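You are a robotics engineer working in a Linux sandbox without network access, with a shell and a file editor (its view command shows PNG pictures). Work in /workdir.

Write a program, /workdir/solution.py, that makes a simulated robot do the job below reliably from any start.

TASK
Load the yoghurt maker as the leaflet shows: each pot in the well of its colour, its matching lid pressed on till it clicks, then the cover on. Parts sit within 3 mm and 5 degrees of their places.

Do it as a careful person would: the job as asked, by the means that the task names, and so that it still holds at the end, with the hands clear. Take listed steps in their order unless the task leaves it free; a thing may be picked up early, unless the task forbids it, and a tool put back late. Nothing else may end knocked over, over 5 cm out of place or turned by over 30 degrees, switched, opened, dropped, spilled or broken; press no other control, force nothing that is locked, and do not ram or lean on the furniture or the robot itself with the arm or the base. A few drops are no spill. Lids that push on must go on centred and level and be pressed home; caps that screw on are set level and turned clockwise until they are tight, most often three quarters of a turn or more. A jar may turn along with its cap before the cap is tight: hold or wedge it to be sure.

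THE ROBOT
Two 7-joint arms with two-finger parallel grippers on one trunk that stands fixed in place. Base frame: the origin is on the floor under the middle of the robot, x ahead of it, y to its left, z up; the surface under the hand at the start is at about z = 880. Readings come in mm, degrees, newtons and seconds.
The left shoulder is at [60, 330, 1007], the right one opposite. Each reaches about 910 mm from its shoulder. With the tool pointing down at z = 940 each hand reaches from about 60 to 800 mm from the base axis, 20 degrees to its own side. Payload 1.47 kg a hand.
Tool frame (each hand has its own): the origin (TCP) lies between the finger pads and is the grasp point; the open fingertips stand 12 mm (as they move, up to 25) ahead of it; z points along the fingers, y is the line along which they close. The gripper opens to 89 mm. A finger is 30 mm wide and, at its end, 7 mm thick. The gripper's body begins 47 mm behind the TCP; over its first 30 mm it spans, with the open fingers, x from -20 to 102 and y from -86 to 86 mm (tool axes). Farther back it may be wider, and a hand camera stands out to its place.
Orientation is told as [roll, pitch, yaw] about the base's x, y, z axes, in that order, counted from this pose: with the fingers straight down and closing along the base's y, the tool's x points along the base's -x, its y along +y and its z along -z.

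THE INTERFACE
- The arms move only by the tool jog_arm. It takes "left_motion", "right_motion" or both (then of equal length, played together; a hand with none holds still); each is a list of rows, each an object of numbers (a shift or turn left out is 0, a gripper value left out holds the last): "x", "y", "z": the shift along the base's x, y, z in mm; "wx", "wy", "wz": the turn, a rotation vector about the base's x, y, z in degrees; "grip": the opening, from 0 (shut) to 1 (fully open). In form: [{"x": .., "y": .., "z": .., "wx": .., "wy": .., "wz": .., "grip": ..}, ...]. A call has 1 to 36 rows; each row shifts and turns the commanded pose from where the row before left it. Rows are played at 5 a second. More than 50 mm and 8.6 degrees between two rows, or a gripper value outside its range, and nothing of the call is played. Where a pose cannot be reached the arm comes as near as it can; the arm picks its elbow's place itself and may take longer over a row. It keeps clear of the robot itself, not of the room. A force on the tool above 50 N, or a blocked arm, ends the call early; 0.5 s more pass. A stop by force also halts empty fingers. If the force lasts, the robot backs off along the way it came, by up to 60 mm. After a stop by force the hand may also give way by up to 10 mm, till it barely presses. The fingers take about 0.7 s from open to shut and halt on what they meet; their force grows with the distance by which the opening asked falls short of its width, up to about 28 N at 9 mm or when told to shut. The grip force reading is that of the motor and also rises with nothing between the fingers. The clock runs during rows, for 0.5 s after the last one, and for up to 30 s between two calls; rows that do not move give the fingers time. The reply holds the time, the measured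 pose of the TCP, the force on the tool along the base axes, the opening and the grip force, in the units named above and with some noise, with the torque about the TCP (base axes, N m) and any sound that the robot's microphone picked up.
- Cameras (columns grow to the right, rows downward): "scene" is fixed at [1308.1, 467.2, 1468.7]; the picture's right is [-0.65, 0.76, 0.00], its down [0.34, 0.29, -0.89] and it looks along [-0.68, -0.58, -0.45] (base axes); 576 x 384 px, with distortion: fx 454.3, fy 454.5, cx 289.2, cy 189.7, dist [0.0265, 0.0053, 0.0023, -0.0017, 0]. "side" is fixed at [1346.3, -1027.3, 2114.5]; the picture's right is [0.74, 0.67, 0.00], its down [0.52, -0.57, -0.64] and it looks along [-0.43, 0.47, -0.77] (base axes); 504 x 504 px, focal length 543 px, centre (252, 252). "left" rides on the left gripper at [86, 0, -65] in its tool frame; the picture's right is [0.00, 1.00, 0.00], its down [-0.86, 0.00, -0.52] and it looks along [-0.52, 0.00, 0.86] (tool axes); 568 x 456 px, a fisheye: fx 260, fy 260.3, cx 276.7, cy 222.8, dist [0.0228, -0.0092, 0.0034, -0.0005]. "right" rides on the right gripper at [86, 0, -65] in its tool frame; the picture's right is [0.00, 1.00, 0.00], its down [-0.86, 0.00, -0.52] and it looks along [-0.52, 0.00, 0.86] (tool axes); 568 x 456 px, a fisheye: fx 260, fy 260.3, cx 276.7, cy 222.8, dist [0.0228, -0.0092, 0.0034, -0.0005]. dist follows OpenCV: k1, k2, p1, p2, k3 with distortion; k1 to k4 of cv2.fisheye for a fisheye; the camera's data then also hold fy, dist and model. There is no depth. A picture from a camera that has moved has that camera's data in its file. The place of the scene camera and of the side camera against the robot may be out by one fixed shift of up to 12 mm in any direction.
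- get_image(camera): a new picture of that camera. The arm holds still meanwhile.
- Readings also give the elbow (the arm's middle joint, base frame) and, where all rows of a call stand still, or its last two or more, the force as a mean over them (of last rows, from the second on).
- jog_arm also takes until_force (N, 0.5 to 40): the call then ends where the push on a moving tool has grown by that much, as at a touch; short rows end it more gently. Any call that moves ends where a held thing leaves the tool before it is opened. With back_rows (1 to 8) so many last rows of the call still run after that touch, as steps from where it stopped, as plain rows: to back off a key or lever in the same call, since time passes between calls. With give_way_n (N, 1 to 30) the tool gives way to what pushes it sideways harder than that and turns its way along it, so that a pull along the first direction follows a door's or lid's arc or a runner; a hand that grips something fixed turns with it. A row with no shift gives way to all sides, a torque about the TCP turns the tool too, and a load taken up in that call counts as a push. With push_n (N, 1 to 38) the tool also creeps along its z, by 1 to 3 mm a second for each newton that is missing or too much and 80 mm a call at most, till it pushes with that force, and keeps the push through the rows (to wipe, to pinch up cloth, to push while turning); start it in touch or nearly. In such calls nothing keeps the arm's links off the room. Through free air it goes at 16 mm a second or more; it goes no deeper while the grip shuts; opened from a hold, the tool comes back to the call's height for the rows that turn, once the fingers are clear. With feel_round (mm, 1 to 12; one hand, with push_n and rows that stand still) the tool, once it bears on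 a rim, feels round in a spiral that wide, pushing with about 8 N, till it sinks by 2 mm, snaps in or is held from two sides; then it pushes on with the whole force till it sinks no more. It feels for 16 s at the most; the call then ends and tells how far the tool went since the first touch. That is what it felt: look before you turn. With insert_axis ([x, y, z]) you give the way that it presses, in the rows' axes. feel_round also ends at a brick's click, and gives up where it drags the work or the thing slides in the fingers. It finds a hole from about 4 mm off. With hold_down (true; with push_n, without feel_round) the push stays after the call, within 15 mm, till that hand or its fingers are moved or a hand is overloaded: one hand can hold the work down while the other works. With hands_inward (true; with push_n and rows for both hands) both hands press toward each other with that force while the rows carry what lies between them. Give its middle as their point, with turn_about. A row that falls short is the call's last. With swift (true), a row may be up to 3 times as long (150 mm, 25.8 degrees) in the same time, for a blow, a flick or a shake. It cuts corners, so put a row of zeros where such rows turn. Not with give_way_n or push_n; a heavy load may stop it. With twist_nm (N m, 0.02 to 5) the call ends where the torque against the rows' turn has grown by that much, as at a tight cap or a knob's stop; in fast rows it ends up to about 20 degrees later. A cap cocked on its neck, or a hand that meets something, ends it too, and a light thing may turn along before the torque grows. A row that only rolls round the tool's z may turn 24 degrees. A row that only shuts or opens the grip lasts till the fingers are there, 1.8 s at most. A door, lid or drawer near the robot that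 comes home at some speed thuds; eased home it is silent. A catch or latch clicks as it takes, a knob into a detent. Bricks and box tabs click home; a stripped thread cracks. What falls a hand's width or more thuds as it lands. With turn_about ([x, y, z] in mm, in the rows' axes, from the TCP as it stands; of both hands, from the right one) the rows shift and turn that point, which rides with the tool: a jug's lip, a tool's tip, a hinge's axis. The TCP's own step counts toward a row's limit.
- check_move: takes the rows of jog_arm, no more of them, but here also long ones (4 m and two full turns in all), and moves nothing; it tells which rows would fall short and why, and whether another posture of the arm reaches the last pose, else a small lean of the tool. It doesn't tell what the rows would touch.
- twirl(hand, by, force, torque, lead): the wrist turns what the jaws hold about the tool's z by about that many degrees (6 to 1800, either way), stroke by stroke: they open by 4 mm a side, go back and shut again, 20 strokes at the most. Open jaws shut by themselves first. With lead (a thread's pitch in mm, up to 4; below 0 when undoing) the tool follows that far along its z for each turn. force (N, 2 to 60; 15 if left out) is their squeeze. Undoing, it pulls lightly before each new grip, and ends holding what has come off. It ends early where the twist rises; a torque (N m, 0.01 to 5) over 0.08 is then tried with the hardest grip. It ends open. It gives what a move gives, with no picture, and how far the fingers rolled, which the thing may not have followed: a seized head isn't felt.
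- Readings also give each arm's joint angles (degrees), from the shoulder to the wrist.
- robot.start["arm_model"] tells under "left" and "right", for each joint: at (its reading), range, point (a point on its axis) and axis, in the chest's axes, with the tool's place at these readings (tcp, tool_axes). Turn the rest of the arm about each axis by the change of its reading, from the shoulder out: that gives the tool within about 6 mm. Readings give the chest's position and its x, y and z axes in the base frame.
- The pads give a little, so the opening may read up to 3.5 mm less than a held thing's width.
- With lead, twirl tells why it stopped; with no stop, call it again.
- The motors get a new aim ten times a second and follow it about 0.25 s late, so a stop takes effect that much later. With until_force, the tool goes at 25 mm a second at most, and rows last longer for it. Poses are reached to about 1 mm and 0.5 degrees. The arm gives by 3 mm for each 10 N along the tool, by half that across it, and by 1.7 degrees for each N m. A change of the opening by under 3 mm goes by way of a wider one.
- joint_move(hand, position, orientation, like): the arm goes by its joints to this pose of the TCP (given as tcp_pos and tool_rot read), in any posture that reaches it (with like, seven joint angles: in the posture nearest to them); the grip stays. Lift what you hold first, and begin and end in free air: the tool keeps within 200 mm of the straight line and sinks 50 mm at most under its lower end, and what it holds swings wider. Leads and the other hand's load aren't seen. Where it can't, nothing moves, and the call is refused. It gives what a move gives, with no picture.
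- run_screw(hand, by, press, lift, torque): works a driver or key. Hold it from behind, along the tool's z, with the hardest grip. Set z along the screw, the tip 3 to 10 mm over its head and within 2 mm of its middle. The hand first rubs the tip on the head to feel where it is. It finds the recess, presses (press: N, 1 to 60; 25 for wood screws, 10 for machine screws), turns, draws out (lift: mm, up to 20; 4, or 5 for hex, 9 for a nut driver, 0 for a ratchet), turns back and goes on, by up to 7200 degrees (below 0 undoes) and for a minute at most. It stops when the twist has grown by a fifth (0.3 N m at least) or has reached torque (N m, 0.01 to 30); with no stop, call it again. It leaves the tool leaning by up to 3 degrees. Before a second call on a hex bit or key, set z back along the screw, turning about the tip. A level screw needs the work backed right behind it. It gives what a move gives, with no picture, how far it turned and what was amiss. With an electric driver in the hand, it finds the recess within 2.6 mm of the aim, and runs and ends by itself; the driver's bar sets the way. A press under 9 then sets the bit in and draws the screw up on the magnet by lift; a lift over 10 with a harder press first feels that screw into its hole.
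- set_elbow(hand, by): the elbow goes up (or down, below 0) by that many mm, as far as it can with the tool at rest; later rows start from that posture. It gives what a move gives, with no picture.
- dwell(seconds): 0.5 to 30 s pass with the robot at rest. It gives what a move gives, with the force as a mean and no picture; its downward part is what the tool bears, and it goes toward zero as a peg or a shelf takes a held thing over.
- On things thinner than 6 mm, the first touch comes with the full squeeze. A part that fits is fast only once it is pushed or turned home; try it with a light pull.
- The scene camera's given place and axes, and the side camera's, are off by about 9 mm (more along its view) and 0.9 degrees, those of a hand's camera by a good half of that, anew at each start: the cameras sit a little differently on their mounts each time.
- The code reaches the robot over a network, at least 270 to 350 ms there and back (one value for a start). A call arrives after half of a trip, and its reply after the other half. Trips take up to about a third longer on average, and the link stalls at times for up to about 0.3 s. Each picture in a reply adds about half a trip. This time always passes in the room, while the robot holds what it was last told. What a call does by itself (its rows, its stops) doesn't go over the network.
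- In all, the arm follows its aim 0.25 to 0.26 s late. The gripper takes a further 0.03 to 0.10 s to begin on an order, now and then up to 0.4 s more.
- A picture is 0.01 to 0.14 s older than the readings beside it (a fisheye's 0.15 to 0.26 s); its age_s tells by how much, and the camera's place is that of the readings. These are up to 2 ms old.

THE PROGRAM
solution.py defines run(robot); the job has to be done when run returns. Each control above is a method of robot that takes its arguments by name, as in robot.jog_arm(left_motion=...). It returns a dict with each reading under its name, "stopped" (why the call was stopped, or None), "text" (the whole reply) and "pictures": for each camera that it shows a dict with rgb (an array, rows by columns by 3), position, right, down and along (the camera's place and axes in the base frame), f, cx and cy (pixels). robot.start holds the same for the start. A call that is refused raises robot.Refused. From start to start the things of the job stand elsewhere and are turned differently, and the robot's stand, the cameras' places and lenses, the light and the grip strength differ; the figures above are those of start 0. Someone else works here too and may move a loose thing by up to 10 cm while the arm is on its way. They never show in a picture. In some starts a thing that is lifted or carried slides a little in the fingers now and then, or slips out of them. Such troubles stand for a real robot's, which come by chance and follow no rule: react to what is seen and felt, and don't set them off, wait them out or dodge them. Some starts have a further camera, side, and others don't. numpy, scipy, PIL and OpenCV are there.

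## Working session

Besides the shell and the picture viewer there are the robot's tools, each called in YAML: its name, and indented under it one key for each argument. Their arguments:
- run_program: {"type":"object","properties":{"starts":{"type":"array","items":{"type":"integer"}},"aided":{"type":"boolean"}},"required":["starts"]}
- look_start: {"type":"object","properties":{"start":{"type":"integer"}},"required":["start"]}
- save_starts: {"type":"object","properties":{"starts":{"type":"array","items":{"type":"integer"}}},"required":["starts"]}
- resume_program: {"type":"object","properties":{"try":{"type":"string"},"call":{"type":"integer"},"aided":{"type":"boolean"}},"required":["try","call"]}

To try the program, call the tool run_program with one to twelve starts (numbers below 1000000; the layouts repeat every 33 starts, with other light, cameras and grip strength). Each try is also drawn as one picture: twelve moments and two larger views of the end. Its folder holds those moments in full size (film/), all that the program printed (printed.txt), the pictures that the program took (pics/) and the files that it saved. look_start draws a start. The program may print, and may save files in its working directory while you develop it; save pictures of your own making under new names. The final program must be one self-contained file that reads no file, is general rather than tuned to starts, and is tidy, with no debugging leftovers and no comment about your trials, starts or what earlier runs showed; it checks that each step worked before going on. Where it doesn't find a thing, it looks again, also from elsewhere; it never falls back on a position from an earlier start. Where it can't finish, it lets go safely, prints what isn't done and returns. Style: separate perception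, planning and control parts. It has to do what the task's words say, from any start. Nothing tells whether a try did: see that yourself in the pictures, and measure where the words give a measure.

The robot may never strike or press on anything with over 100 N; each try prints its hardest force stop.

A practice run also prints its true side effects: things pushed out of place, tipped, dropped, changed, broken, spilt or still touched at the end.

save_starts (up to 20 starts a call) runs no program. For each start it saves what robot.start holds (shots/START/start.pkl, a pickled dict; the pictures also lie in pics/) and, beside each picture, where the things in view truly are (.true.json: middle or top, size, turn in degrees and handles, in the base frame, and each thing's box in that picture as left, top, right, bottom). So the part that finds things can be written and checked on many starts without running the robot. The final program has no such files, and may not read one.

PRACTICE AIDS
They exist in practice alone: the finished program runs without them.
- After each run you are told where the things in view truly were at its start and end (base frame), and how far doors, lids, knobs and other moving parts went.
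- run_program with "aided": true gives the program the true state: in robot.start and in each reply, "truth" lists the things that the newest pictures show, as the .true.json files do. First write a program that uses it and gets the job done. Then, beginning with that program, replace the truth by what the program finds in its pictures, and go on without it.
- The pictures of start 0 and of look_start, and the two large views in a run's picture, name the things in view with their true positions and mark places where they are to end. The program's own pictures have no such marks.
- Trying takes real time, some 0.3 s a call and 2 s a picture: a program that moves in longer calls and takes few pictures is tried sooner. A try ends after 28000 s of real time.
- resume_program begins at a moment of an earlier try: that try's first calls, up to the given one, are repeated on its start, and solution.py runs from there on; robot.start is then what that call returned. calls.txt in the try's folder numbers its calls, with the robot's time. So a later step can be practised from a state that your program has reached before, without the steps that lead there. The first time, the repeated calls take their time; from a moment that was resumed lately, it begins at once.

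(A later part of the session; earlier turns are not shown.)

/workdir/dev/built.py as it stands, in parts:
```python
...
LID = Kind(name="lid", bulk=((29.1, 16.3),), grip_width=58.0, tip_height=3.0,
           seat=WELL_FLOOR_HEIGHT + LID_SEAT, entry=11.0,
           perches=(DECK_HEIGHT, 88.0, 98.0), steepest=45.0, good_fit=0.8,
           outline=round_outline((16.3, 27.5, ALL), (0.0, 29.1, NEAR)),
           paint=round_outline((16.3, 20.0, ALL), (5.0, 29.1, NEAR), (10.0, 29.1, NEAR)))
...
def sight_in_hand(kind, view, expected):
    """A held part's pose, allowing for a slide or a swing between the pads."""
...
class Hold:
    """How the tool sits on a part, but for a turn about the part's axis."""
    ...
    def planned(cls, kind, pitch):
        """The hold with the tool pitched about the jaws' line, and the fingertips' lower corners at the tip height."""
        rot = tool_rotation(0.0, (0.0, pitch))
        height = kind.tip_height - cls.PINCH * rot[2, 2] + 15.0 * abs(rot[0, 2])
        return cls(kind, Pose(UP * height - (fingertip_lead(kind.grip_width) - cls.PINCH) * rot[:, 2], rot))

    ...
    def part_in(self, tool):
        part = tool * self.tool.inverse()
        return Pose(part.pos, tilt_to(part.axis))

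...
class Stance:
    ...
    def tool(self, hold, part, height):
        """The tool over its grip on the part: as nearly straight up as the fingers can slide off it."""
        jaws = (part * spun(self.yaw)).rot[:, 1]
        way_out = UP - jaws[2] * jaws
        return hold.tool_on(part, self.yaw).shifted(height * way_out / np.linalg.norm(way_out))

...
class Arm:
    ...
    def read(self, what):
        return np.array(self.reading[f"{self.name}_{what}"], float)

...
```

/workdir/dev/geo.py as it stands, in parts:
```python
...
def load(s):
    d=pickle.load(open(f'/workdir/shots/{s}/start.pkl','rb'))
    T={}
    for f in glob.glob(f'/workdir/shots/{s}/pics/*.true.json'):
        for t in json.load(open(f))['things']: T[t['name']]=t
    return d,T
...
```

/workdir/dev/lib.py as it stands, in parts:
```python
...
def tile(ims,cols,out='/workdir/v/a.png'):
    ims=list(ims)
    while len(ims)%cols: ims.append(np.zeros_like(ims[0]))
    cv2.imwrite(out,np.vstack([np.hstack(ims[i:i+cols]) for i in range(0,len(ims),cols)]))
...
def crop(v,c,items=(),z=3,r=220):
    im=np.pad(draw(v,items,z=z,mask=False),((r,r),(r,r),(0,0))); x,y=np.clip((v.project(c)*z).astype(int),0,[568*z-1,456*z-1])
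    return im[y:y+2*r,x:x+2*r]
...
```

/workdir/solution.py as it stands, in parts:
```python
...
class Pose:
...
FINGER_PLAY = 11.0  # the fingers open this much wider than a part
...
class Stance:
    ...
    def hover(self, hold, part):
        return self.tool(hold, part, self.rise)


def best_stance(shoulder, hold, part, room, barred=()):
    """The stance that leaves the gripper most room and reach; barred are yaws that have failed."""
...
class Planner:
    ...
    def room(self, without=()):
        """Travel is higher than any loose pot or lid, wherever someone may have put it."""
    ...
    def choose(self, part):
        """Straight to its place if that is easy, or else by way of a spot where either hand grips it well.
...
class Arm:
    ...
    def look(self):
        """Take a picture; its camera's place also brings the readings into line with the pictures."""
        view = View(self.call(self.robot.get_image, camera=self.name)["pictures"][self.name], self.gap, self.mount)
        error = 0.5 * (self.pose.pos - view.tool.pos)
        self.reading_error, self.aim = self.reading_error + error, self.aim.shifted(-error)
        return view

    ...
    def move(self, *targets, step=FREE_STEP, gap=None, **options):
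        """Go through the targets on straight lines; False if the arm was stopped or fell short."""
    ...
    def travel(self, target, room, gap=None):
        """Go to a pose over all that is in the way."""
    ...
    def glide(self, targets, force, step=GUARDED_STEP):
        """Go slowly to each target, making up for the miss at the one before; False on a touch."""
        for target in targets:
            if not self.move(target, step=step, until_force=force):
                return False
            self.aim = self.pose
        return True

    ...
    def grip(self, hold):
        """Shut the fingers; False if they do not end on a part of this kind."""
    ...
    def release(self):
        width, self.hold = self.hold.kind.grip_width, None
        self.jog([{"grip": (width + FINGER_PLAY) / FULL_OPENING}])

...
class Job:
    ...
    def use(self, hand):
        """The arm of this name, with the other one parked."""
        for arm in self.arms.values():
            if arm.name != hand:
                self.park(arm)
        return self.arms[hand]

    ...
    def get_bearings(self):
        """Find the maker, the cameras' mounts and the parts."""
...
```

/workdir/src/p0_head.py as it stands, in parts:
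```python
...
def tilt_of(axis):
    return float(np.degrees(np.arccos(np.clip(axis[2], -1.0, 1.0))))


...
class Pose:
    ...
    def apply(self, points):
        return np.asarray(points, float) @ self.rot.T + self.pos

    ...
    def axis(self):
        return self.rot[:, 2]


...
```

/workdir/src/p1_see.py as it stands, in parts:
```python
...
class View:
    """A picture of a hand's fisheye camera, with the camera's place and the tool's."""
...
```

run_program:
  starts: [97]
  aided: true

```text
start 97: the program ran to its end; ended at 596 s after 321 calls; force stops 0; side effects: none; picture: runs/022_start97/film.png
truly, at the start (base frame, mm): yoghurt maker middle [605.0, -280.0, 905.0], turned -90.0 degrees; plain yoghurt pot middle [676.0, 6.0, 925.0], turned -88.0 degrees; strawberry yoghurt pot middle [583.0, 86.0, 925.0], turned -61.0 degrees; lemon yoghurt pot middle [665.0, 177.0, 925.0], turned -106.0 degrees; pistachio yoghurt pot middle [578.0, 171.0, 925.0], turned -70.0 degrees; blueberry yoghurt pot middle [682.0, -80.0, 925.0], turned -79.0 degrees; chocolate yoghurt pot middle [670.0, 91.0, 925.0], turned -97.0 degrees; yoghurt maker cover middle [617.0, -527.0, 927.0], turned -93.0 degrees; white pot lid middle [453.0, -101.0, 894.0], turned -74.0 degrees; red pot lid middle [561.0, -110.0, 897.0], turned -98.0 degrees; yellow pot lid middle [435.0, -260.0, 888.0], turned 80.0 degrees; green pot lid middle [436.0, 73.0, 894.0], turned 115.0 degrees; blue pot lid middle [589.0, 0.0, 897.0], turned 94.0 degrees; brown pot lid middle [502.0, -6.0, 897.0], turned 94.0 degrees; lever middle [662.0, 320.0, 1069.0], turned to 0.1 degrees (shut 0.0, open 85.0); yoghurt pot board middle [586.0, 43.0, 884.0], turned -86.0 degrees
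truly, at the end (base frame, mm): yoghurt maker middle [605.0, -280.0, 905.0], turned -90.0 degrees; plain yoghurt pot middle [609.0, -351.0, 940.0], turned 11.0 degrees; strawberry yoghurt pot middle [671.0, -315.0, 940.0], turned 31.0 degrees; lemon yoghurt pot middle [671.0, -244.0, 940.0], turned 160.0 degrees; pistachio yoghurt pot middle [608.0, -208.0, 940.0], turned -172.0 degrees; blueberry yoghurt pot middle [546.0, -243.0, 940.0], turned -171.0 degrees; chocolate yoghurt pot middle [546.0, -316.0, 940.0], turned 178.0 degrees; yoghurt maker cover middle [608.0, -280.0, 971.0], turned -68.0 degrees; white pot lid middle [609.0, -351.0, 973.0], turned 140.0 degrees; red pot lid middle [671.0, -315.0, 973.0], turned 162.0 degrees; yellow pot lid middle [671.0, -244.0, 973.0], turned 62.0 degrees; green pot lid middle [608.0, -208.0, 973.0], turned 96.0 degrees; blue pot lid middle [546.0, -243.0, 973.0], turned -10.0 degrees; brown pot lid middle [546.0, -316.0, 973.0], turned 51.0 degrees; nut bowl middle [520.0, 460.0, 901.0], turned 90.0 degrees; lever middle [662.0, 320.0, 1069.0], turned to 0.1 degrees (shut 0.0, open 85.0)
truly, parts that move: lever turns from 0 (shut) to 85 (open) degrees: 0.1 at the start, 0.1 to 0.1 on the way, 0.1 at the end; switch turns from -7 (shut) to 7 (open) degrees: -7 at the start, -7 to -7 on the way, -7 at the end; vent key slides from 0 (shut) to 2 (open) mm: -0 at the start, -0 to -0 on the way, -0 at the end; second upper bench drawer from the left slides from 0 (shut) to 405 (open) mm: 0 at the start, 0 to 0 on the way, 0 at the end; sandwich press switch turns from -7 (shut) to 7 (open) degrees: -7 at the start, -7 to -7 on the way, -7 at the end; reamer turns from 0 (shut) to 90 (open) degrees: 0 at the start, 0 to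 0 on the way, 0 at the end; third upper bench drawer from the left slides from 0 (shut) to 405 (open) mm: 0 at the start, 0 to 0 on the way, 0 at the end
The yoghurt maker is loaded and covered.
real 973 cpu 26 MB 299
```

```bash
cd /workdir && cp keep/final_017.py solution.py && R=$(ls -d runs/*start97 | tail -1) && echo $R && sed -n 1,17p $R/fits.txt && awk '$1>=186' $R/fits.txt | grep -v "^ " | head -70
```

```text
runs/022_start97
23 calib [3.608, -9.788, 7.624, -0.066, -0.164, 0.025] [ 608.1 -279.3  881.6] q 0.84
39 calib [5.445, 5.402, 2.758, 0.378, -0.34, 0.446] [ 608.1 -279.3  881.6] q 0.79
39 found 
     yellow pot: tilt 0.0/0 err [0.6 0.4 1.6] 
     red pot: tilt 0.0/0 err [ 1.2 -0.3  1.6] 
     white pot: tilt 0.0/0 err [-0.1 -0.4  1.6] 
     brown pot: tilt 0.0/0 err [0.8 0.4 1.6] 
     blue pot: tilt 0.0/0 err [-0.3 -0.   1.6] 
     green pot: tilt 0.0/0 err [0.7 0.7 1.6] 
     yellow lid: tilt 0.0/0 err [-0.   0.5  1.7] 
     red lid: tilt 0.0/0 err [ 0.4 -0.   1.7] 
     white lid: tilt 0.0/13 err [0.5 0.3 4.7] 
     brown lid: tilt 0.0/0 err [1.  0.6 1.7] 
     blue lid: tilt 0.0/0 err [ 0.5 -0.   1.7] 
     green lid: tilt 5.6/11 err [0.7 0.1 2.5] 
     cover: tilt 0.0/0 err [-0.   0.1  1.8]
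39 plan yellow pot left cost 2.5 pitch -4 spot
186 sight brown pot OK q 0.88 d [-1.7  0.7 -0.1] tilt 0.0/0 err [0.8 1.1 1.6] col 0.1
191  hand brown pot OK q 1.00 d [-0.9 -0.   0.9] tilt 0.2/0 err [0.7 0.9 2.1] 
194  hand brown pot OK q 1.00 d [-0.1  0.   0.4] tilt 0.7/1 err [0.1 0.  1.9] 
194   maker True q 0.86 [ 608.5 -279.5  881.6] 30.1
197   seat brown pot False off [ 1.1  0.3 15.9] False
200  hand brown pot OK q 1.00 d [0.1 0.  0.2] tilt 0.2/0 err [-0.2  0.3  2.4] 
200   maker True q 0.87 [ 608.6 -279.6  881.6] 30.1
203   seat brown pot True off [0.4 0.3 1. ] False
206 sight brown pot OK q 0.80 d [ 0.6 -0.2 -0. ] tilt 0.0/0 err [-0.1  0.1  1.6] col 0.2
206 plan yellow lid right cost 0.7 pitch 0 
208 sight yellow lid OK q 0.92 d [ 0.6 -0.8  0.1] tilt 0.0/0 err [ 0.6 -0.2  1.8] col 0.2
213  hand yellow lid OK q 1.00 d [-0.2  0.3  0.8] tilt 0.3/0 err [ 0.7 -0.3  1.9] 
215  hand yellow lid OK q 0.85 d [-0.6  0.5  0.6] tilt 0.6/0 err [0.2 0.1 2.9] 
215   maker True q 0.84 [ 608.5 -279.5  881.6] 30.1
219   seat yellow lid True off [0.7 0.7 1.1] True
222 sight yellow lid OK q 0.88 d [ 1.  -0.3  0.1] tilt 0.0/0 err [0.8 0.3 1.8] col 0.1
222 plan red lid right cost 0.9 pitch 0 
224 sight red lid OK q 0.94 d [ 1.  -0.2  0. ] tilt 0.0/0 err [ 1.4 -0.3  1.8] col 0.3
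229  hand red lid OK q 1.00 d [ 0.5 -0.1 -0.2] tilt 0.2/0 err [0.6 0.2 1.6] 
231  hand red lid OK q 0.95 d [-0.3 -0.4 -0.7] tilt 0.9/1 err [-0.5 -0.7  1.2] 
231   maker True q 0.82 [ 608.3 -279.7  881.6] 30.1
235   seat red lid True off [ 0.1 -0.1 -0.6] True
238 sight red lid OK q 0.91 d [ 0.3  0.1 -0.1] tilt 0.0/0 err [ 0.  -0.5  1.6] col 0.2
238 plan white lid right cost 0.5 pitch 0 
240 sight white lid OK q 0.54 d [-6.1  0.8 -0. ] tilt 0.0/13 err [-5.6  1.1  4.7] col 0.2
240 plan white lid right cost 0.5 pitch 0 
242 sight white lid OK q 0.53 d [-0.5 -0.2 -0. ] tilt 0.0/13 err [-6.   0.9  4.7] col 0.2
247  hand white lid OK q 0.90 d [ 8.7 -1.1 -2.7] tilt 14.1/13 err [2.  0.7 1.1] 
249  hand white lid OK q 0.89 d [0.4 0.1 0.3] tilt 1.3/1 err [-0.2 -0.3  1.7] 
249   maker True q 0.83 [ 607.8 -279.4  881.6] 30.0
253   seat white lid True off [0.5 0.  0.2] True
256 sight white lid OK q 0.69 d [ 0.4  0.  -0. ] tilt 0.0/0 err [-0.8 -0.4  1.7] col 0.3
256 plan green lid right cost 0.6 pitch 0 
258 sight green lid OK q 0.67 d [-0.5  0.2  0.1] tilt 6.0/11 err [0.1 0.2 2.6] col 0.1
263  hand green lid OK q 0.82 d [ 2.   0.1 -0.4] tilt 11.6/11 err [1.3 0.3 1.8] 
266  hand green lid OK q 0.93 d [-0.4 -0.2  0.4] tilt 1.9/2 err [1.6 0.8 1.6] 
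266   maker True q 0.85 [ 608.6 -279.2  881.6] 30.1
270   seat green lid True off [ 0.2 -0.1  0.4] True
273 sight green lid OK q 0.92 d [ 0.1 -0.1 -0.1] tilt 0.0/0 err [0.6 0.7 1.7] col 0.3
273 plan blue lid right cost 0.4 pitch 0 
275 sight blue lid OK q 1.00 d [ 0.7  0.4 -0. ] tilt 0.0/0 err [1.2 0.4 1.7] col 0.1
280  hand blue lid OK q 1.00 d [0.5 0.1 0.7] tilt 0.4/0 err [1.3 0.2 1.3] 
282  hand blue lid OK q 0.93 d [-0.2 -0.4 -0.6] tilt 0.3/0 err [-0.4 -0.6  1.3] 
282   maker True q 0.86 [ 608.3 -279.6  881.6] 30.1
286   seat blue lid True off [ 0.  -0.4 -0.5] True
289 sight blue lid OK q 0.79 d [0.1 0.2 0. ] tilt 0.0/0 err [-0.  -0.5  1.7] col 0.0
289 plan brown lid right cost 0.2 pitch 0 
291 sight brown lid OK q 0.91 d [ 0.4 -0.2  0. ] tilt 0.0/0 err [1.4 0.4 1.7] col 1.5
296  hand brown lid OK q 1.00 d [-1.1  0.2  0.5] tilt 0.2/0 err [1.1 0.4 2. ] 
298  hand brown lid OK q 0.93 d [ 0.1  0.1 -0.3] tilt 0.6/0 err [1.3 0.6 2.1] 
298   maker True q 0.85 [ 608.5 -279.2  881.6] 30.0
302   seat brown lid True off [ 0.8 -0.6  0.2] True
305 sight brown lid OK q 0.92 d [ 0.8 -0.5 -0.1] tilt 0.0/0 err [1.  0.3 1.7] col 0.3
305 plan cover right cost 0.2 pitch 0 
307 sight cover OK q 0.74 d [-0.1 -0.  -0.2] tilt 0.0/0 err [-0.1  0.1  1.5] col 0.0
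312  hand cover OK q 0.69 d [-0.2  1.1 -1.3] tilt 0.6/0 err [0.8 0.3 1.3] 
314  hand cover OK q 0.72 d [ 0.6 -0.9  0.4] tilt 1.0/1 err [1.1 0.2 2. ] 
314   maker True q 0.77 [ 608.4 -279.6  881.6] 30.0
317   seat cover True off [-0.6  0.2 -0.2] False
320 sight cover OK q 0.84 d [-0.6  0.2 -0.3] tilt 0.0/0 err [-0.2  0.5  1.4] col 0.0
```

```bash
cd /workdir && cat > dev/probe.py <<'E'
import pickle
def run(robot):
    s = robot.start
    r = robot.get_image(camera="right")
    d = robot.dwell(seconds=0.5)
    pickle.dump((s, r, d), open("probe.pkl", "wb"))
    print({k: d[k] for k in ("right_tcp_pos", "right_tool_rot", "right_finger_gap", "right_wrist_force")})
    for t in r.get("truth", []):
        if t["name"].startswith(("white", "choc")): print(t["name"], t["centre"], t.get("tilt"))
E
cp dev/probe.py solution.py
```

```text
(no output)
```

resume_program:
  try: "021_start97"
  call: 260
  aided: true

```text
start 97: the program ran to its end; ended at 543 s after 2 calls; force stops 0; side effects: yog lid plain is still touched; picture: runs/023_start97/film.png
truly, at the start (base frame, mm): yoghurt maker middle [605.0, -280.0, 905.0], turned -90.0 degrees; plain yoghurt pot middle [676.0, 6.0, 925.0], turned -88.0 degrees; strawberry yoghurt pot middle [583.0, 86.0, 925.0], turned -61.0 degrees; lemon yoghurt pot middle [665.0, 177.0, 925.0], turned -106.0 degrees; pistachio yoghurt pot middle [578.0, 171.0, 925.0], turned -70.0 degrees; blueberry yoghurt pot middle [682.0, -80.0, 925.0], turned -79.0 degrees; chocolate yoghurt pot middle [670.0, 91.0, 925.0], turned -97.0 degrees; yoghurt maker cover middle [617.0, -527.0, 927.0], turned -93.0 degrees; white pot lid middle [453.0, -101.0, 894.0], turned -74.0 degrees; red pot lid middle [561.0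, -110.0, 897.0], turned -98.0 degrees; yellow pot lid middle [435.0, -260.0, 888.0], turned 80.0 degrees; green pot lid middle [436.0, 73.0, 894.0], turned 115.0 degrees; blue pot lid middle [589.0, 0.0, 897.0], turned 94.0 degrees; brown pot lid middle [502.0, -6.0, 897.0], turned 94.0 degrees; lever middle [662.0, 320.0, 1069.0], turned to 0.1 degrees (shut 0.0, open 85.0); yoghurt pot board middle [586.0, 43.0, 884.0], turned -86.0 degrees
truly, at the end (base frame, mm): yoghurt maker middle [605.0, -280.0, 905.0], turned -90.0 degrees; plain yoghurt pot middle [608.0, -352.0, 940.0], turned 9.0 degrees; strawberry yoghurt pot middle [671.0, -316.0, 940.0], turned 30.0 degrees; lemon yoghurt pot middle [671.0, -244.0, 940.0], turned 159.0 degrees; pistachio yoghurt pot middle [608.0, -208.0, 940.0], turned -175.0 degrees; blueberry yoghurt pot middle [546.0, -244.0, 940.0], turned -172.0 degrees; chocolate yoghurt pot middle [546.0, -315.0, 940.0], turned 178.0 degrees; yoghurt maker cover middle [617.0, -527.0, 927.0], turned -93.0 degrees; white pot lid middle [454.0, -102.0, 930.0], turned -73.0 degrees; red pot lid middle [671.0, -316.0, 973.0], turned 162.0 degrees; yellow pot lid middle [671.0, -244.0, 973.0], turned 61.0 degrees; green pot lid middle [436.0, 73.0, 894.0], turned 115.0 degrees; blue pot lid middle [589.0, 0.0, 897.0], turned 94.0 degrees; brown pot lid middle [502.0, -6.0, 897.0], turned 94.0 degrees; yoghurt pot board middle [586.0, 43.0, 884.0], turned -86.0 degrees; second upper bench drawer from the left middle [413.0, -33.0, 754.0], slid to 0.0 (shut 0.0, open 405.0)
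truly, parts that move: lever turns from 0 (shut) to 85 (open) degrees: 0.1 at the start, 0.1 to 0.1 on the way, 0.1 at the end; switch turns from -7 (shut) to 7 (open) degrees: -7 at the start, -7 to -7 on the way, -7 at the end; vent key slides from 0 (shut) to 2 (open) mm: -0 at the start, -0 to -0 on the way, -0 at the end; second upper bench drawer from the left slides from 0 (shut) to 405 (open) mm: 0 at the start, 0 to 0 on the way, 0 at the end; sandwich press switch turns from -7 (shut) to 7 (open) degrees: -7 at the start, -7 to -7 on the way, -7 at the end; reamer turns from 0 (shut) to 90 (open) degrees: 0 at the start, 0 to 0 on the way, 0 at the end; third upper bench drawer from the left slides from 0 (shut) to 405 (open) mm: 0 at the start, 0 to 0 on the way, 0 at the end
{'right_tcp_pos': [453.7, -101.2, 951.6], 'right_tool_rot': [-0.2, -0.4, -81.5], 'right_finger_gap': 57.1, 'right_wrist_force': [0.1, 0.1, -1.1]}
chocolate yoghurt pot [546.0, -315.0, 940.0] 0
white pot lid [454.0, -102.0, 930.0] 12
```

```bash
cd /workdir && cp keep/final_017.py solution.py && R=$(ls -d runs/*start97 | tail -1) && echo $R && ls $R $R/pics | head -30; ls $R/pics | wc -l
```

```text
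runs/023_start97
runs/023_start97:
calls.txt
film
film.png
pics
printed.txt
probe.pkl
solution.py

runs/023_start97/pics:
300_right.json
300_right.png
301_right.json
301_right.png
4
```

```bash
cd /workdir/dev && cat > t32.py <<'E'
from lib import *
s,r,d=pickle.load(open('/workdir/runs/023_start97/probe.pkl','rb'))
m=np.array([3.608, -9.788, 7.624, -0.066, -0.164, 0.025]); ims=[]
for rep in (s,r):
    v=S.View(rep['pictures']['right'],57.1,m); e=S.Hold.planned(S.LID,0).part_in(v.tool)
    last={}; bf=S.best_fit
    def f(*a,**k): x=bf(*a,**k); last['q']=x[1]; return x
    S.best_fit=f; p=S.sight_in_hand(S.LID,v,e); S.best_fit=bf
    print(e.pos,p.pos,p.apply([0,0,8.15]),p.axis,S.tilt_of(p.axis),last, 'axis in tool',p.axis@v.tool.rot)
    ims.append(crop(v,e.pos,[(S.LID.outline,p)],z=4,r=380))
tile(ims,2)
E
OMP_NUM_THREADS=1 python3 t32.py
```

```text
[ 453.8 -100.6  927.6] [ 452.6 -103.5  927.5] [ 452.2 -101.2  935.3] [-0.   0.3  1. ] 16.5992832416881 {'q': 0.7058823529411765} axis in tool [ 0.3 -0.  -1. ]
[ 453.8 -100.7  927.5] [ 452.4 -101.1  930.5] [452.1 -98.8 938.3] [-0.   0.3  1. ] 16.871145654386332 {'q': 0.7} axis in tool [ 0.3 -0.  -1. ]
```

View /workdir/v/a.png

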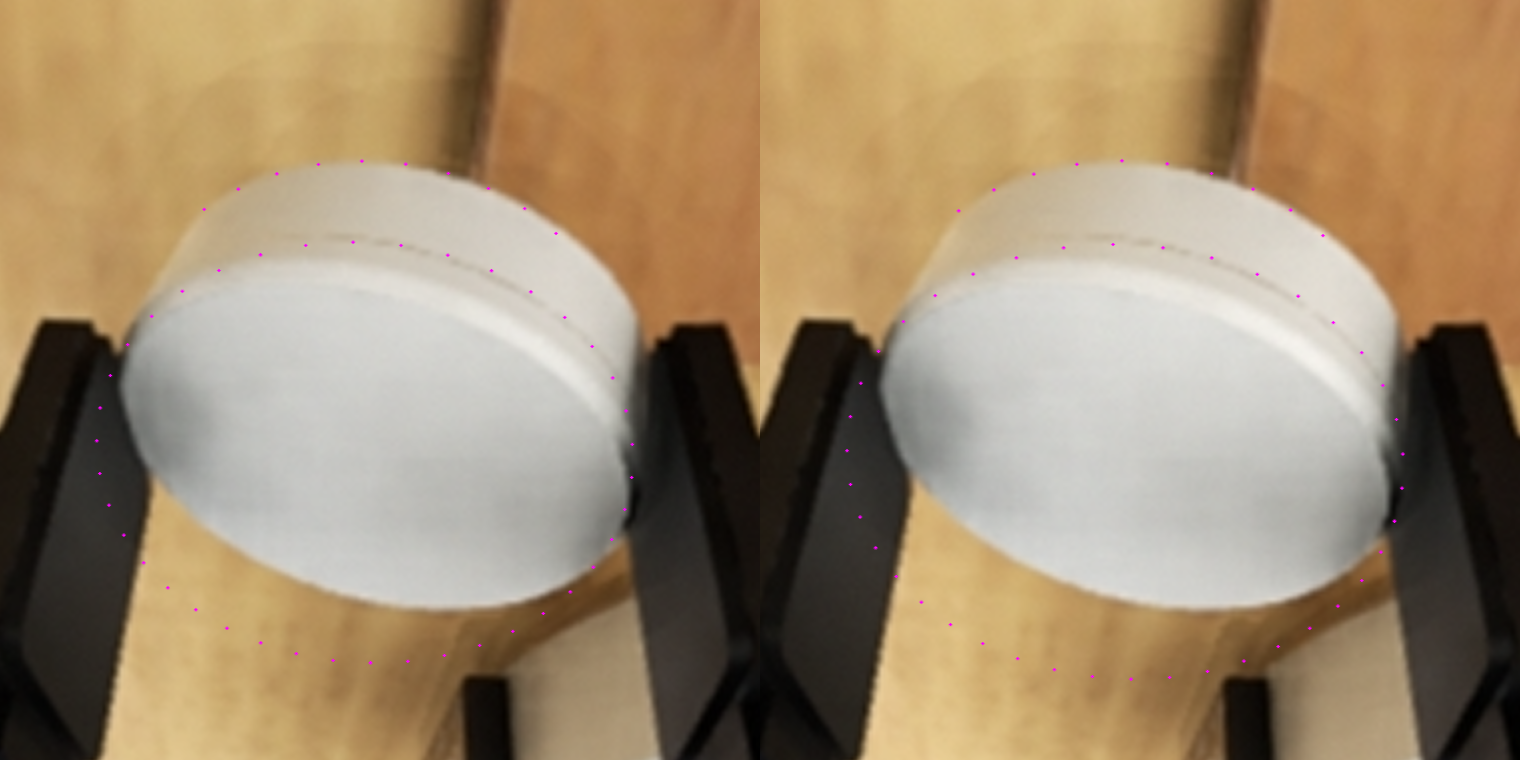

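```bash
cd /workdir/runs && ls */views.pkl; python3 - <<'E'
import glob,re
for f in sorted(glob.glob('*/fits.txt')):
    L=open(f).read().split('\n'); first=[]
    for l in L[3:17]:
        m=re.search(r'^\s+(\w+ \w+): tilt ([\d.]+)/(\d+)',l)
        if m and (float(m[2])>0 or int(m[3])>1):
            print(f[:11],l.strip())
            for k in [x for x in L if m[1] in x and (' sight ' in x or ' hand ' in x)][:3]: print('        ',k[:110])
E
```

```text
007_start1/views.pkl
007_start10/views.pkl
007_start12/views.pkl
007_start19/views.pkl
007_start27/views.pkl
007_start3/views.pkl
012_start38 white lid: tilt 9.2/13 err [-0.8 -0.8  4.2]
         169 sight white lid OK q 0.77 d [-1.3 -0.7 -0.1] tilt 9.1/13 err [-2.2 -1.4  4.1] col 0.5 [180.1 188.  188.6]
         174  hand white lid OK q 0.95 d [ 0.1 -0.1 -1.3] tilt 10.9/12 err [-0.9 -1.   1.5] 
         177  hand white lid OK q 0.85 d [ 0.4 -0.1  0.2] tilt 0.7/1 err [0.4 0.7 2.4] 
012_start43 white lid: tilt 9.2/15 err [-0.5 -0.1  3.9]
         279 sight white lid OK q 0.87 d [ 0.5 -0.3  0. ] tilt 17.4/15 err [-0.5  0.8  3.5] col 0.4 [242.2 238.5 232.2]
         284  hand white lid OK q 0.95 d [ 0.7 -2.1  0.4] tilt 18.6/18 err [-1.   0.9  3.5] 
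         286  hand white lid OK q 0.95 d [ 0.2 -0.3 -0.2] tilt 0.2/1 err [ 0.1 -1.6  3.5] 
012_start44 white lid: tilt 5.8/0 err [-1.3  1.2  2.2]
         246 sight white lid OK q 0.63 d [ 0.  -0.8 -0. ] tilt 5.8/0 err [-1.3  0.3  2.1] col 0.6 [240.7 252.7 254.7]
         251  hand white lid OK q 0.93 d [-1.1 -0.2 -0.1] tilt 0.9/1 err [-1.3  0.1  1.1] 
         253  hand white lid OK q 0.88 d [-0.2 -0.3 -0.3] tilt 0.4/0 err [-0.8 -0.2  1.6] 
013_start51 red lid: tilt 9.0/15 err [-0.   0.6 -0.2]
         209 sight red lid OK q 0.58 d [-0.1 -0.8  0.1] tilt 9.6/15 err [-0.2 -0.1 -0.1] col 0.2
         214  hand red lid OK q 0.97 d [0.4 0.  1.3] tilt 9.1/9 err [1.2 0.7 0.2] 
         216  hand red lid OK q 0.90 d [-0.1 -0.  -0.2] tilt 1.0/1 err [-0.7 -1.  -0.1] 
013_start55 red lid: tilt 6.1/10 err [0.3 0.3 2.8]
         299 sight red lid OK q 0.87 d [ 1.8 -0.2  0.1] tilt 8.5/10 err [ 1.2 -0.2  1.7] col 0.1
         304  hand red lid OK q 0.45 d [-1.9 -2.6  3.3] tilt 8.1/0 err [25.8 -6.  54.4] 
         329 sight red lid OK q 0.92 d [1.3 0.3 0. ] tilt 0.0/0 err [ 1.3 -0.1  1.7] col 0.4
013_start55 white lid: tilt 8.3/11 err [-0.4  0.8  4.5]
         346 sight white lid OK q 0.75 d [-0. -1. -0.] tilt 14.1/11 err [0.3 0.4 2.4] col 0.9
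         351  hand white lid OK q 0.93 d [ 1.5 -1.2 -0.1] tilt 12.0/11 err [ 1.4 -0.9  1.5] 
         353  hand white lid OK q 0.93 d [ 0.7 -0.1  0.4] tilt 1.3/1 err [-0.1 -0.4  1.8] 
013_start56 blue lid: tilt 9.2/16 err [-0.8  0.2  1.8]
         249 sight blue lid OK q 0.58 d [ 3.5  0.1 -0.1] tilt 8.1/16 err [2.9 0.3 1.7] col 0.1
         254  hand blue lid OK q 0.84 d [-2.1 -1.2 -0.3] tilt 15.0/16 err [ 0.1 -0.2  2.4] 
         256  hand blue lid OK q 0.97 d [-0.2  0.4 -0.4] tilt 0.2/2 err [0.5 0.5 2.1] 
014_start61 brown lid: tilt 8.2/12 err [-0.2 -0.1  3.2]
014_start62 white lid: tilt 8.6/12 err [-0.1 -1.3  2.3]
         379 sight white lid OK q 0.78 d [ 0.4  2.  -0. ] tilt 15.6/12 err [-0.4  0.8  1.7] col 1.2
         384  hand white lid OK q 0.82 d [ 2.4 -1.6 -1.9] tilt 15.6/13 err [ 1.7 -0.5  0.2] 
         387  hand white lid OK q 0.97 d [1.4 0.5 1.7] tilt 3.9/4 err [-0.5  0.4  0.7] 
014_start63 red lid: tilt 11.1/13 err [1.1 0.2 0.7]
014_start64 white lid: tilt 8.0/13 err [-0.3 -1.   3.9]
         307 sight white lid OK q 0.77 d [-0.8  1.  -0.2] tilt 11.6/13 err [-0.9 -0.1  3.3] col 0.8
         312  hand white lid OK q 0.60 d [ 0.1 -0.2  0.6] tilt 11.8/14 err [-0.9 -0.6  3.2] 
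         314  hand white lid OK q 0.64 d [-5.7 -0.8 -6.6] tilt 7.0/6 err [-3.4 -0.5 -4. ] 
014_start64 green lid: tilt 7.1/11 err [-0.1 -1.   2. ]
         325 sight green lid OK q 0.78 d [ 0.2 -0.4  0. ] tilt 8.8/11 err [-0.2 -1.3  2.4] col 0.3
         330  hand green lid OK q 0.66 d [3.6 1.  2.8] tilt 2.5/13 err [3.5 0.7 4.9] 
         332  hand green lid OK q 0.74 d [-2.   0.5 -5.7] tilt 15.7/13 err [-3.2 -0.8 -1.6] 
015_start68 red lid: tilt 11.9/17 err [0.6 1.2 1.4]
         290 sight red lid OK q 0.82 d [1.1 0.  0.2] tilt 17.6/17 err [0.8 1.  1.1] col 0.5
         295  hand red lid OK q 1.00 d [ 0.2  0.1 -0.8] tilt 15.8/16 err [0.3 0.3 1.1] 
         297  hand red lid OK q 0.93 d [-0.2 -0.  -0. ] tilt 0.4/1 err [0.7 0.8 1.1] 
015_start70 white lid: tilt 6.0/0 err [ 0.2 -0.1  1.4]
         400 sight white lid OK q 0.57 d [ 2.5 -0.8  0. ] tilt 12.4/0 err [ 3.4 -1.7  0.9] col 0.3
         405  hand white lid OK q 0.92 d [-2.3  0.6 -0.2] tilt 3.1/0 err [-1.3 -0.3  2.3] 
         407  hand white lid OK q 0.95 d [-0.3 -0.3 -0.7] tilt 1.3/2 err [-0.3 -0.7  1.4] 
015_start71 white lid: tilt 10.1/13 err [-0.9 -0.4  3.9]
         306 sight white lid OK q 0.76 d [-2.4 -0.4 -0.1] tilt 14.7/13 err [-3.4 -0.2  3. ] col 0.1
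         336 sight white lid OK q 0.69 d [-0.5 -0.9 -0. ] tilt 6.6/14 err [-0.9 -1.1  3.6] col 0.1
         341  hand white lid OK q 0.64 d [ 3.   0.6 -1.7] tilt 14.0/15 err [-0.9 -0.   1.5] 
016_start76 white lid: tilt 14.5/15 err [ 0.7 -1.9 -2.7]
         372 sight white lid OK q 0.47 d [ 0.8  1.1 -0.3] tilt 27.7/15 err [-0.  -0.7 -0.2] col 0.1
         580 sight white lid OK q 0.87 d [-0.7  0.4 -0. ] tilt 17.6/15 err [-2.3  0.4  0.8] col 0.1
         585  hand white lid OK q 0.98 d [-1.5  1.1  0.6] tilt 15.9/15 err [-1.   1.2  2. ] 
016_start78 red pot: tilt 13.1/14 err [-0.7  0.6  1.2]
         102 sight red pot OK q 0.82 d [-0.1 -0.  -0.1] tilt 13.4/14 err [-0.4  0.1  1.1] col 2.5
         107  hand red pot OK q 0.98 d [-0.8 -0.7 -0.7] tilt 14.0/14 err [-0.   0.2  1.2] 
         109  hand red pot OK q 0.90 d [-0.1 -0.1 -0.1] tilt 0.3/0 err [-0.6 -0.1  2.2] 
016_start79 red lid: tilt 9.6/14 err [-0.9  0.5  0.9]
         306 sight red lid OK q 0.64 d [ 0.6 -0.   0.1] tilt 9.4/14 err [0.8 0.3 1.6] col 0.5
         311  hand red lid OK q 0.80 d [ 2.8 -0.2 -3.5] tilt 16.7/14 err [ 2.  -1.   0.1] 
         313  hand red lid OK q 0.95 d [0.2 0.6 0.9] tilt 2.4/4 err [-0.2 -0.9  0.1] 
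016_start79 white lid: tilt 11.2/15 err [-1.  -0.   3.9]
         274 sight white lid OK q 0.93 d [0.4 0.7 0. ] tilt 15.7/15 err [0.  1.  2.3] col 0.6
         279  hand white lid OK q 1.00 d [ 1.  -0.4  1.2] tilt 16.2/16 err [-0.4  1.2  2.3] 
         281  hand white lid OK q 1.00 d [-0.2 -0.   0.3] tilt 0.3/0 err [-1.  -0.9  2.2] 
022_start97 white lid: tilt 0.0/13 err [0.5 0.3 4.7]
         240 sight white lid OK q 0.54 d [-6.1  0.8 -0. ] tilt 0.0/13 err [-5.6  1.1  4.7] col 0.2
         242 sight white lid OK q 0.53 d [-0.5 -0.2 -0. ] tilt 0.0/13 err [-6.   0.9  4.7] col 0.2
         247  hand white lid OK q 0.90 d [ 8.7 -1.1 -2.7] tilt 14.1/13 err [2.  0.7 1.1] 
022_start97 green lid: tilt 5.6/11 err [0.7 0.1 2.5]
         258 sight green lid OK q 0.67 d [-0.5  0.2  0.1] tilt 6.0/11 err [0.1 0.2 2.6] col 0.1
         263  hand green lid OK q 0.82 d [ 2.   0.1 -0.4] tilt 11.6/11 err [1.3 0.3 1.8] 
         266  hand green lid OK q 0.93 d [-0.4 -0.2  0.4] tilt 1.9/2 err [1.6 0.8 1.6] 
```

```bash
cd /workdir && cat > dev/lids.py <<'E'

# ---- data collector
def _run(robot):
    job = Job(robot); job.get_bearings(); sc = job.scene; marks = []
    try:
        for part in sc.parts:
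            t = robot.truth.get(part.colour + ' pot lid') if part.kind is LID else None
            if not t or (t['tilt'] < 3 and part.colour != 'white'): continue
            arm = job.use(job.planner.choose(part).hand); hold = Hold.planned(LID, 0); barred = []
            for i in range(3 if t['tilt'] >= 3 else 1):
                t = robot.truth[part.colour + ' pot lid']
                flat = Pose(np.array(t['centre'], float) - [0, 0, 6.5]); room = job.planner.room(without=[part])
                st = best_stance(arm.shoulder, hold, flat, room, barred * 2); barred.append(st.yaw)
                if st.cost == np.inf: break
                try:
                    arm.travel(st.hover(hold, flat), job.planner.room(), gap=LID.grip_width + FINGER_PLAY)
                    arm.look(); marks.append(('sight', part.colour, robot.n, arm.name, arm.gap, arm.mount))
                    flat = Pose(np.array(robot.truth[part.colour + ' pot lid']['centre'], float) - [0, 0, 6.5])
                    ok = arm.glide([st.tool(hold, flat, 16), st.tool(hold, flat, 0)], 5.0) and arm.grip(hold)
                    arm.move(st.hover(hold, flat), step=15.0)
                    if ok:
                        arm.look(); marks.append(('hand', part.colour, robot.n, arm.name, arm.gap, arm.mount))
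                        arm.glide([st.tool(hold, flat, 0)], 4.0, 3.0); arm.release(); arm.move(st.hover(hold, flat), step=15.0)
                except Trouble as e:
                    print(e); arm.move(arm.aim, gap=80)
    finally:
        _pickle.dump(marks, open('marks.pkl', 'wb')); print(len(marks), 'marks')
E
cat src/p*.py dev/rec.py dev/lids.py > solution.py && python3 -m py_compile solution.py && rm -rf __pycache__
```

```text
(no output)
```

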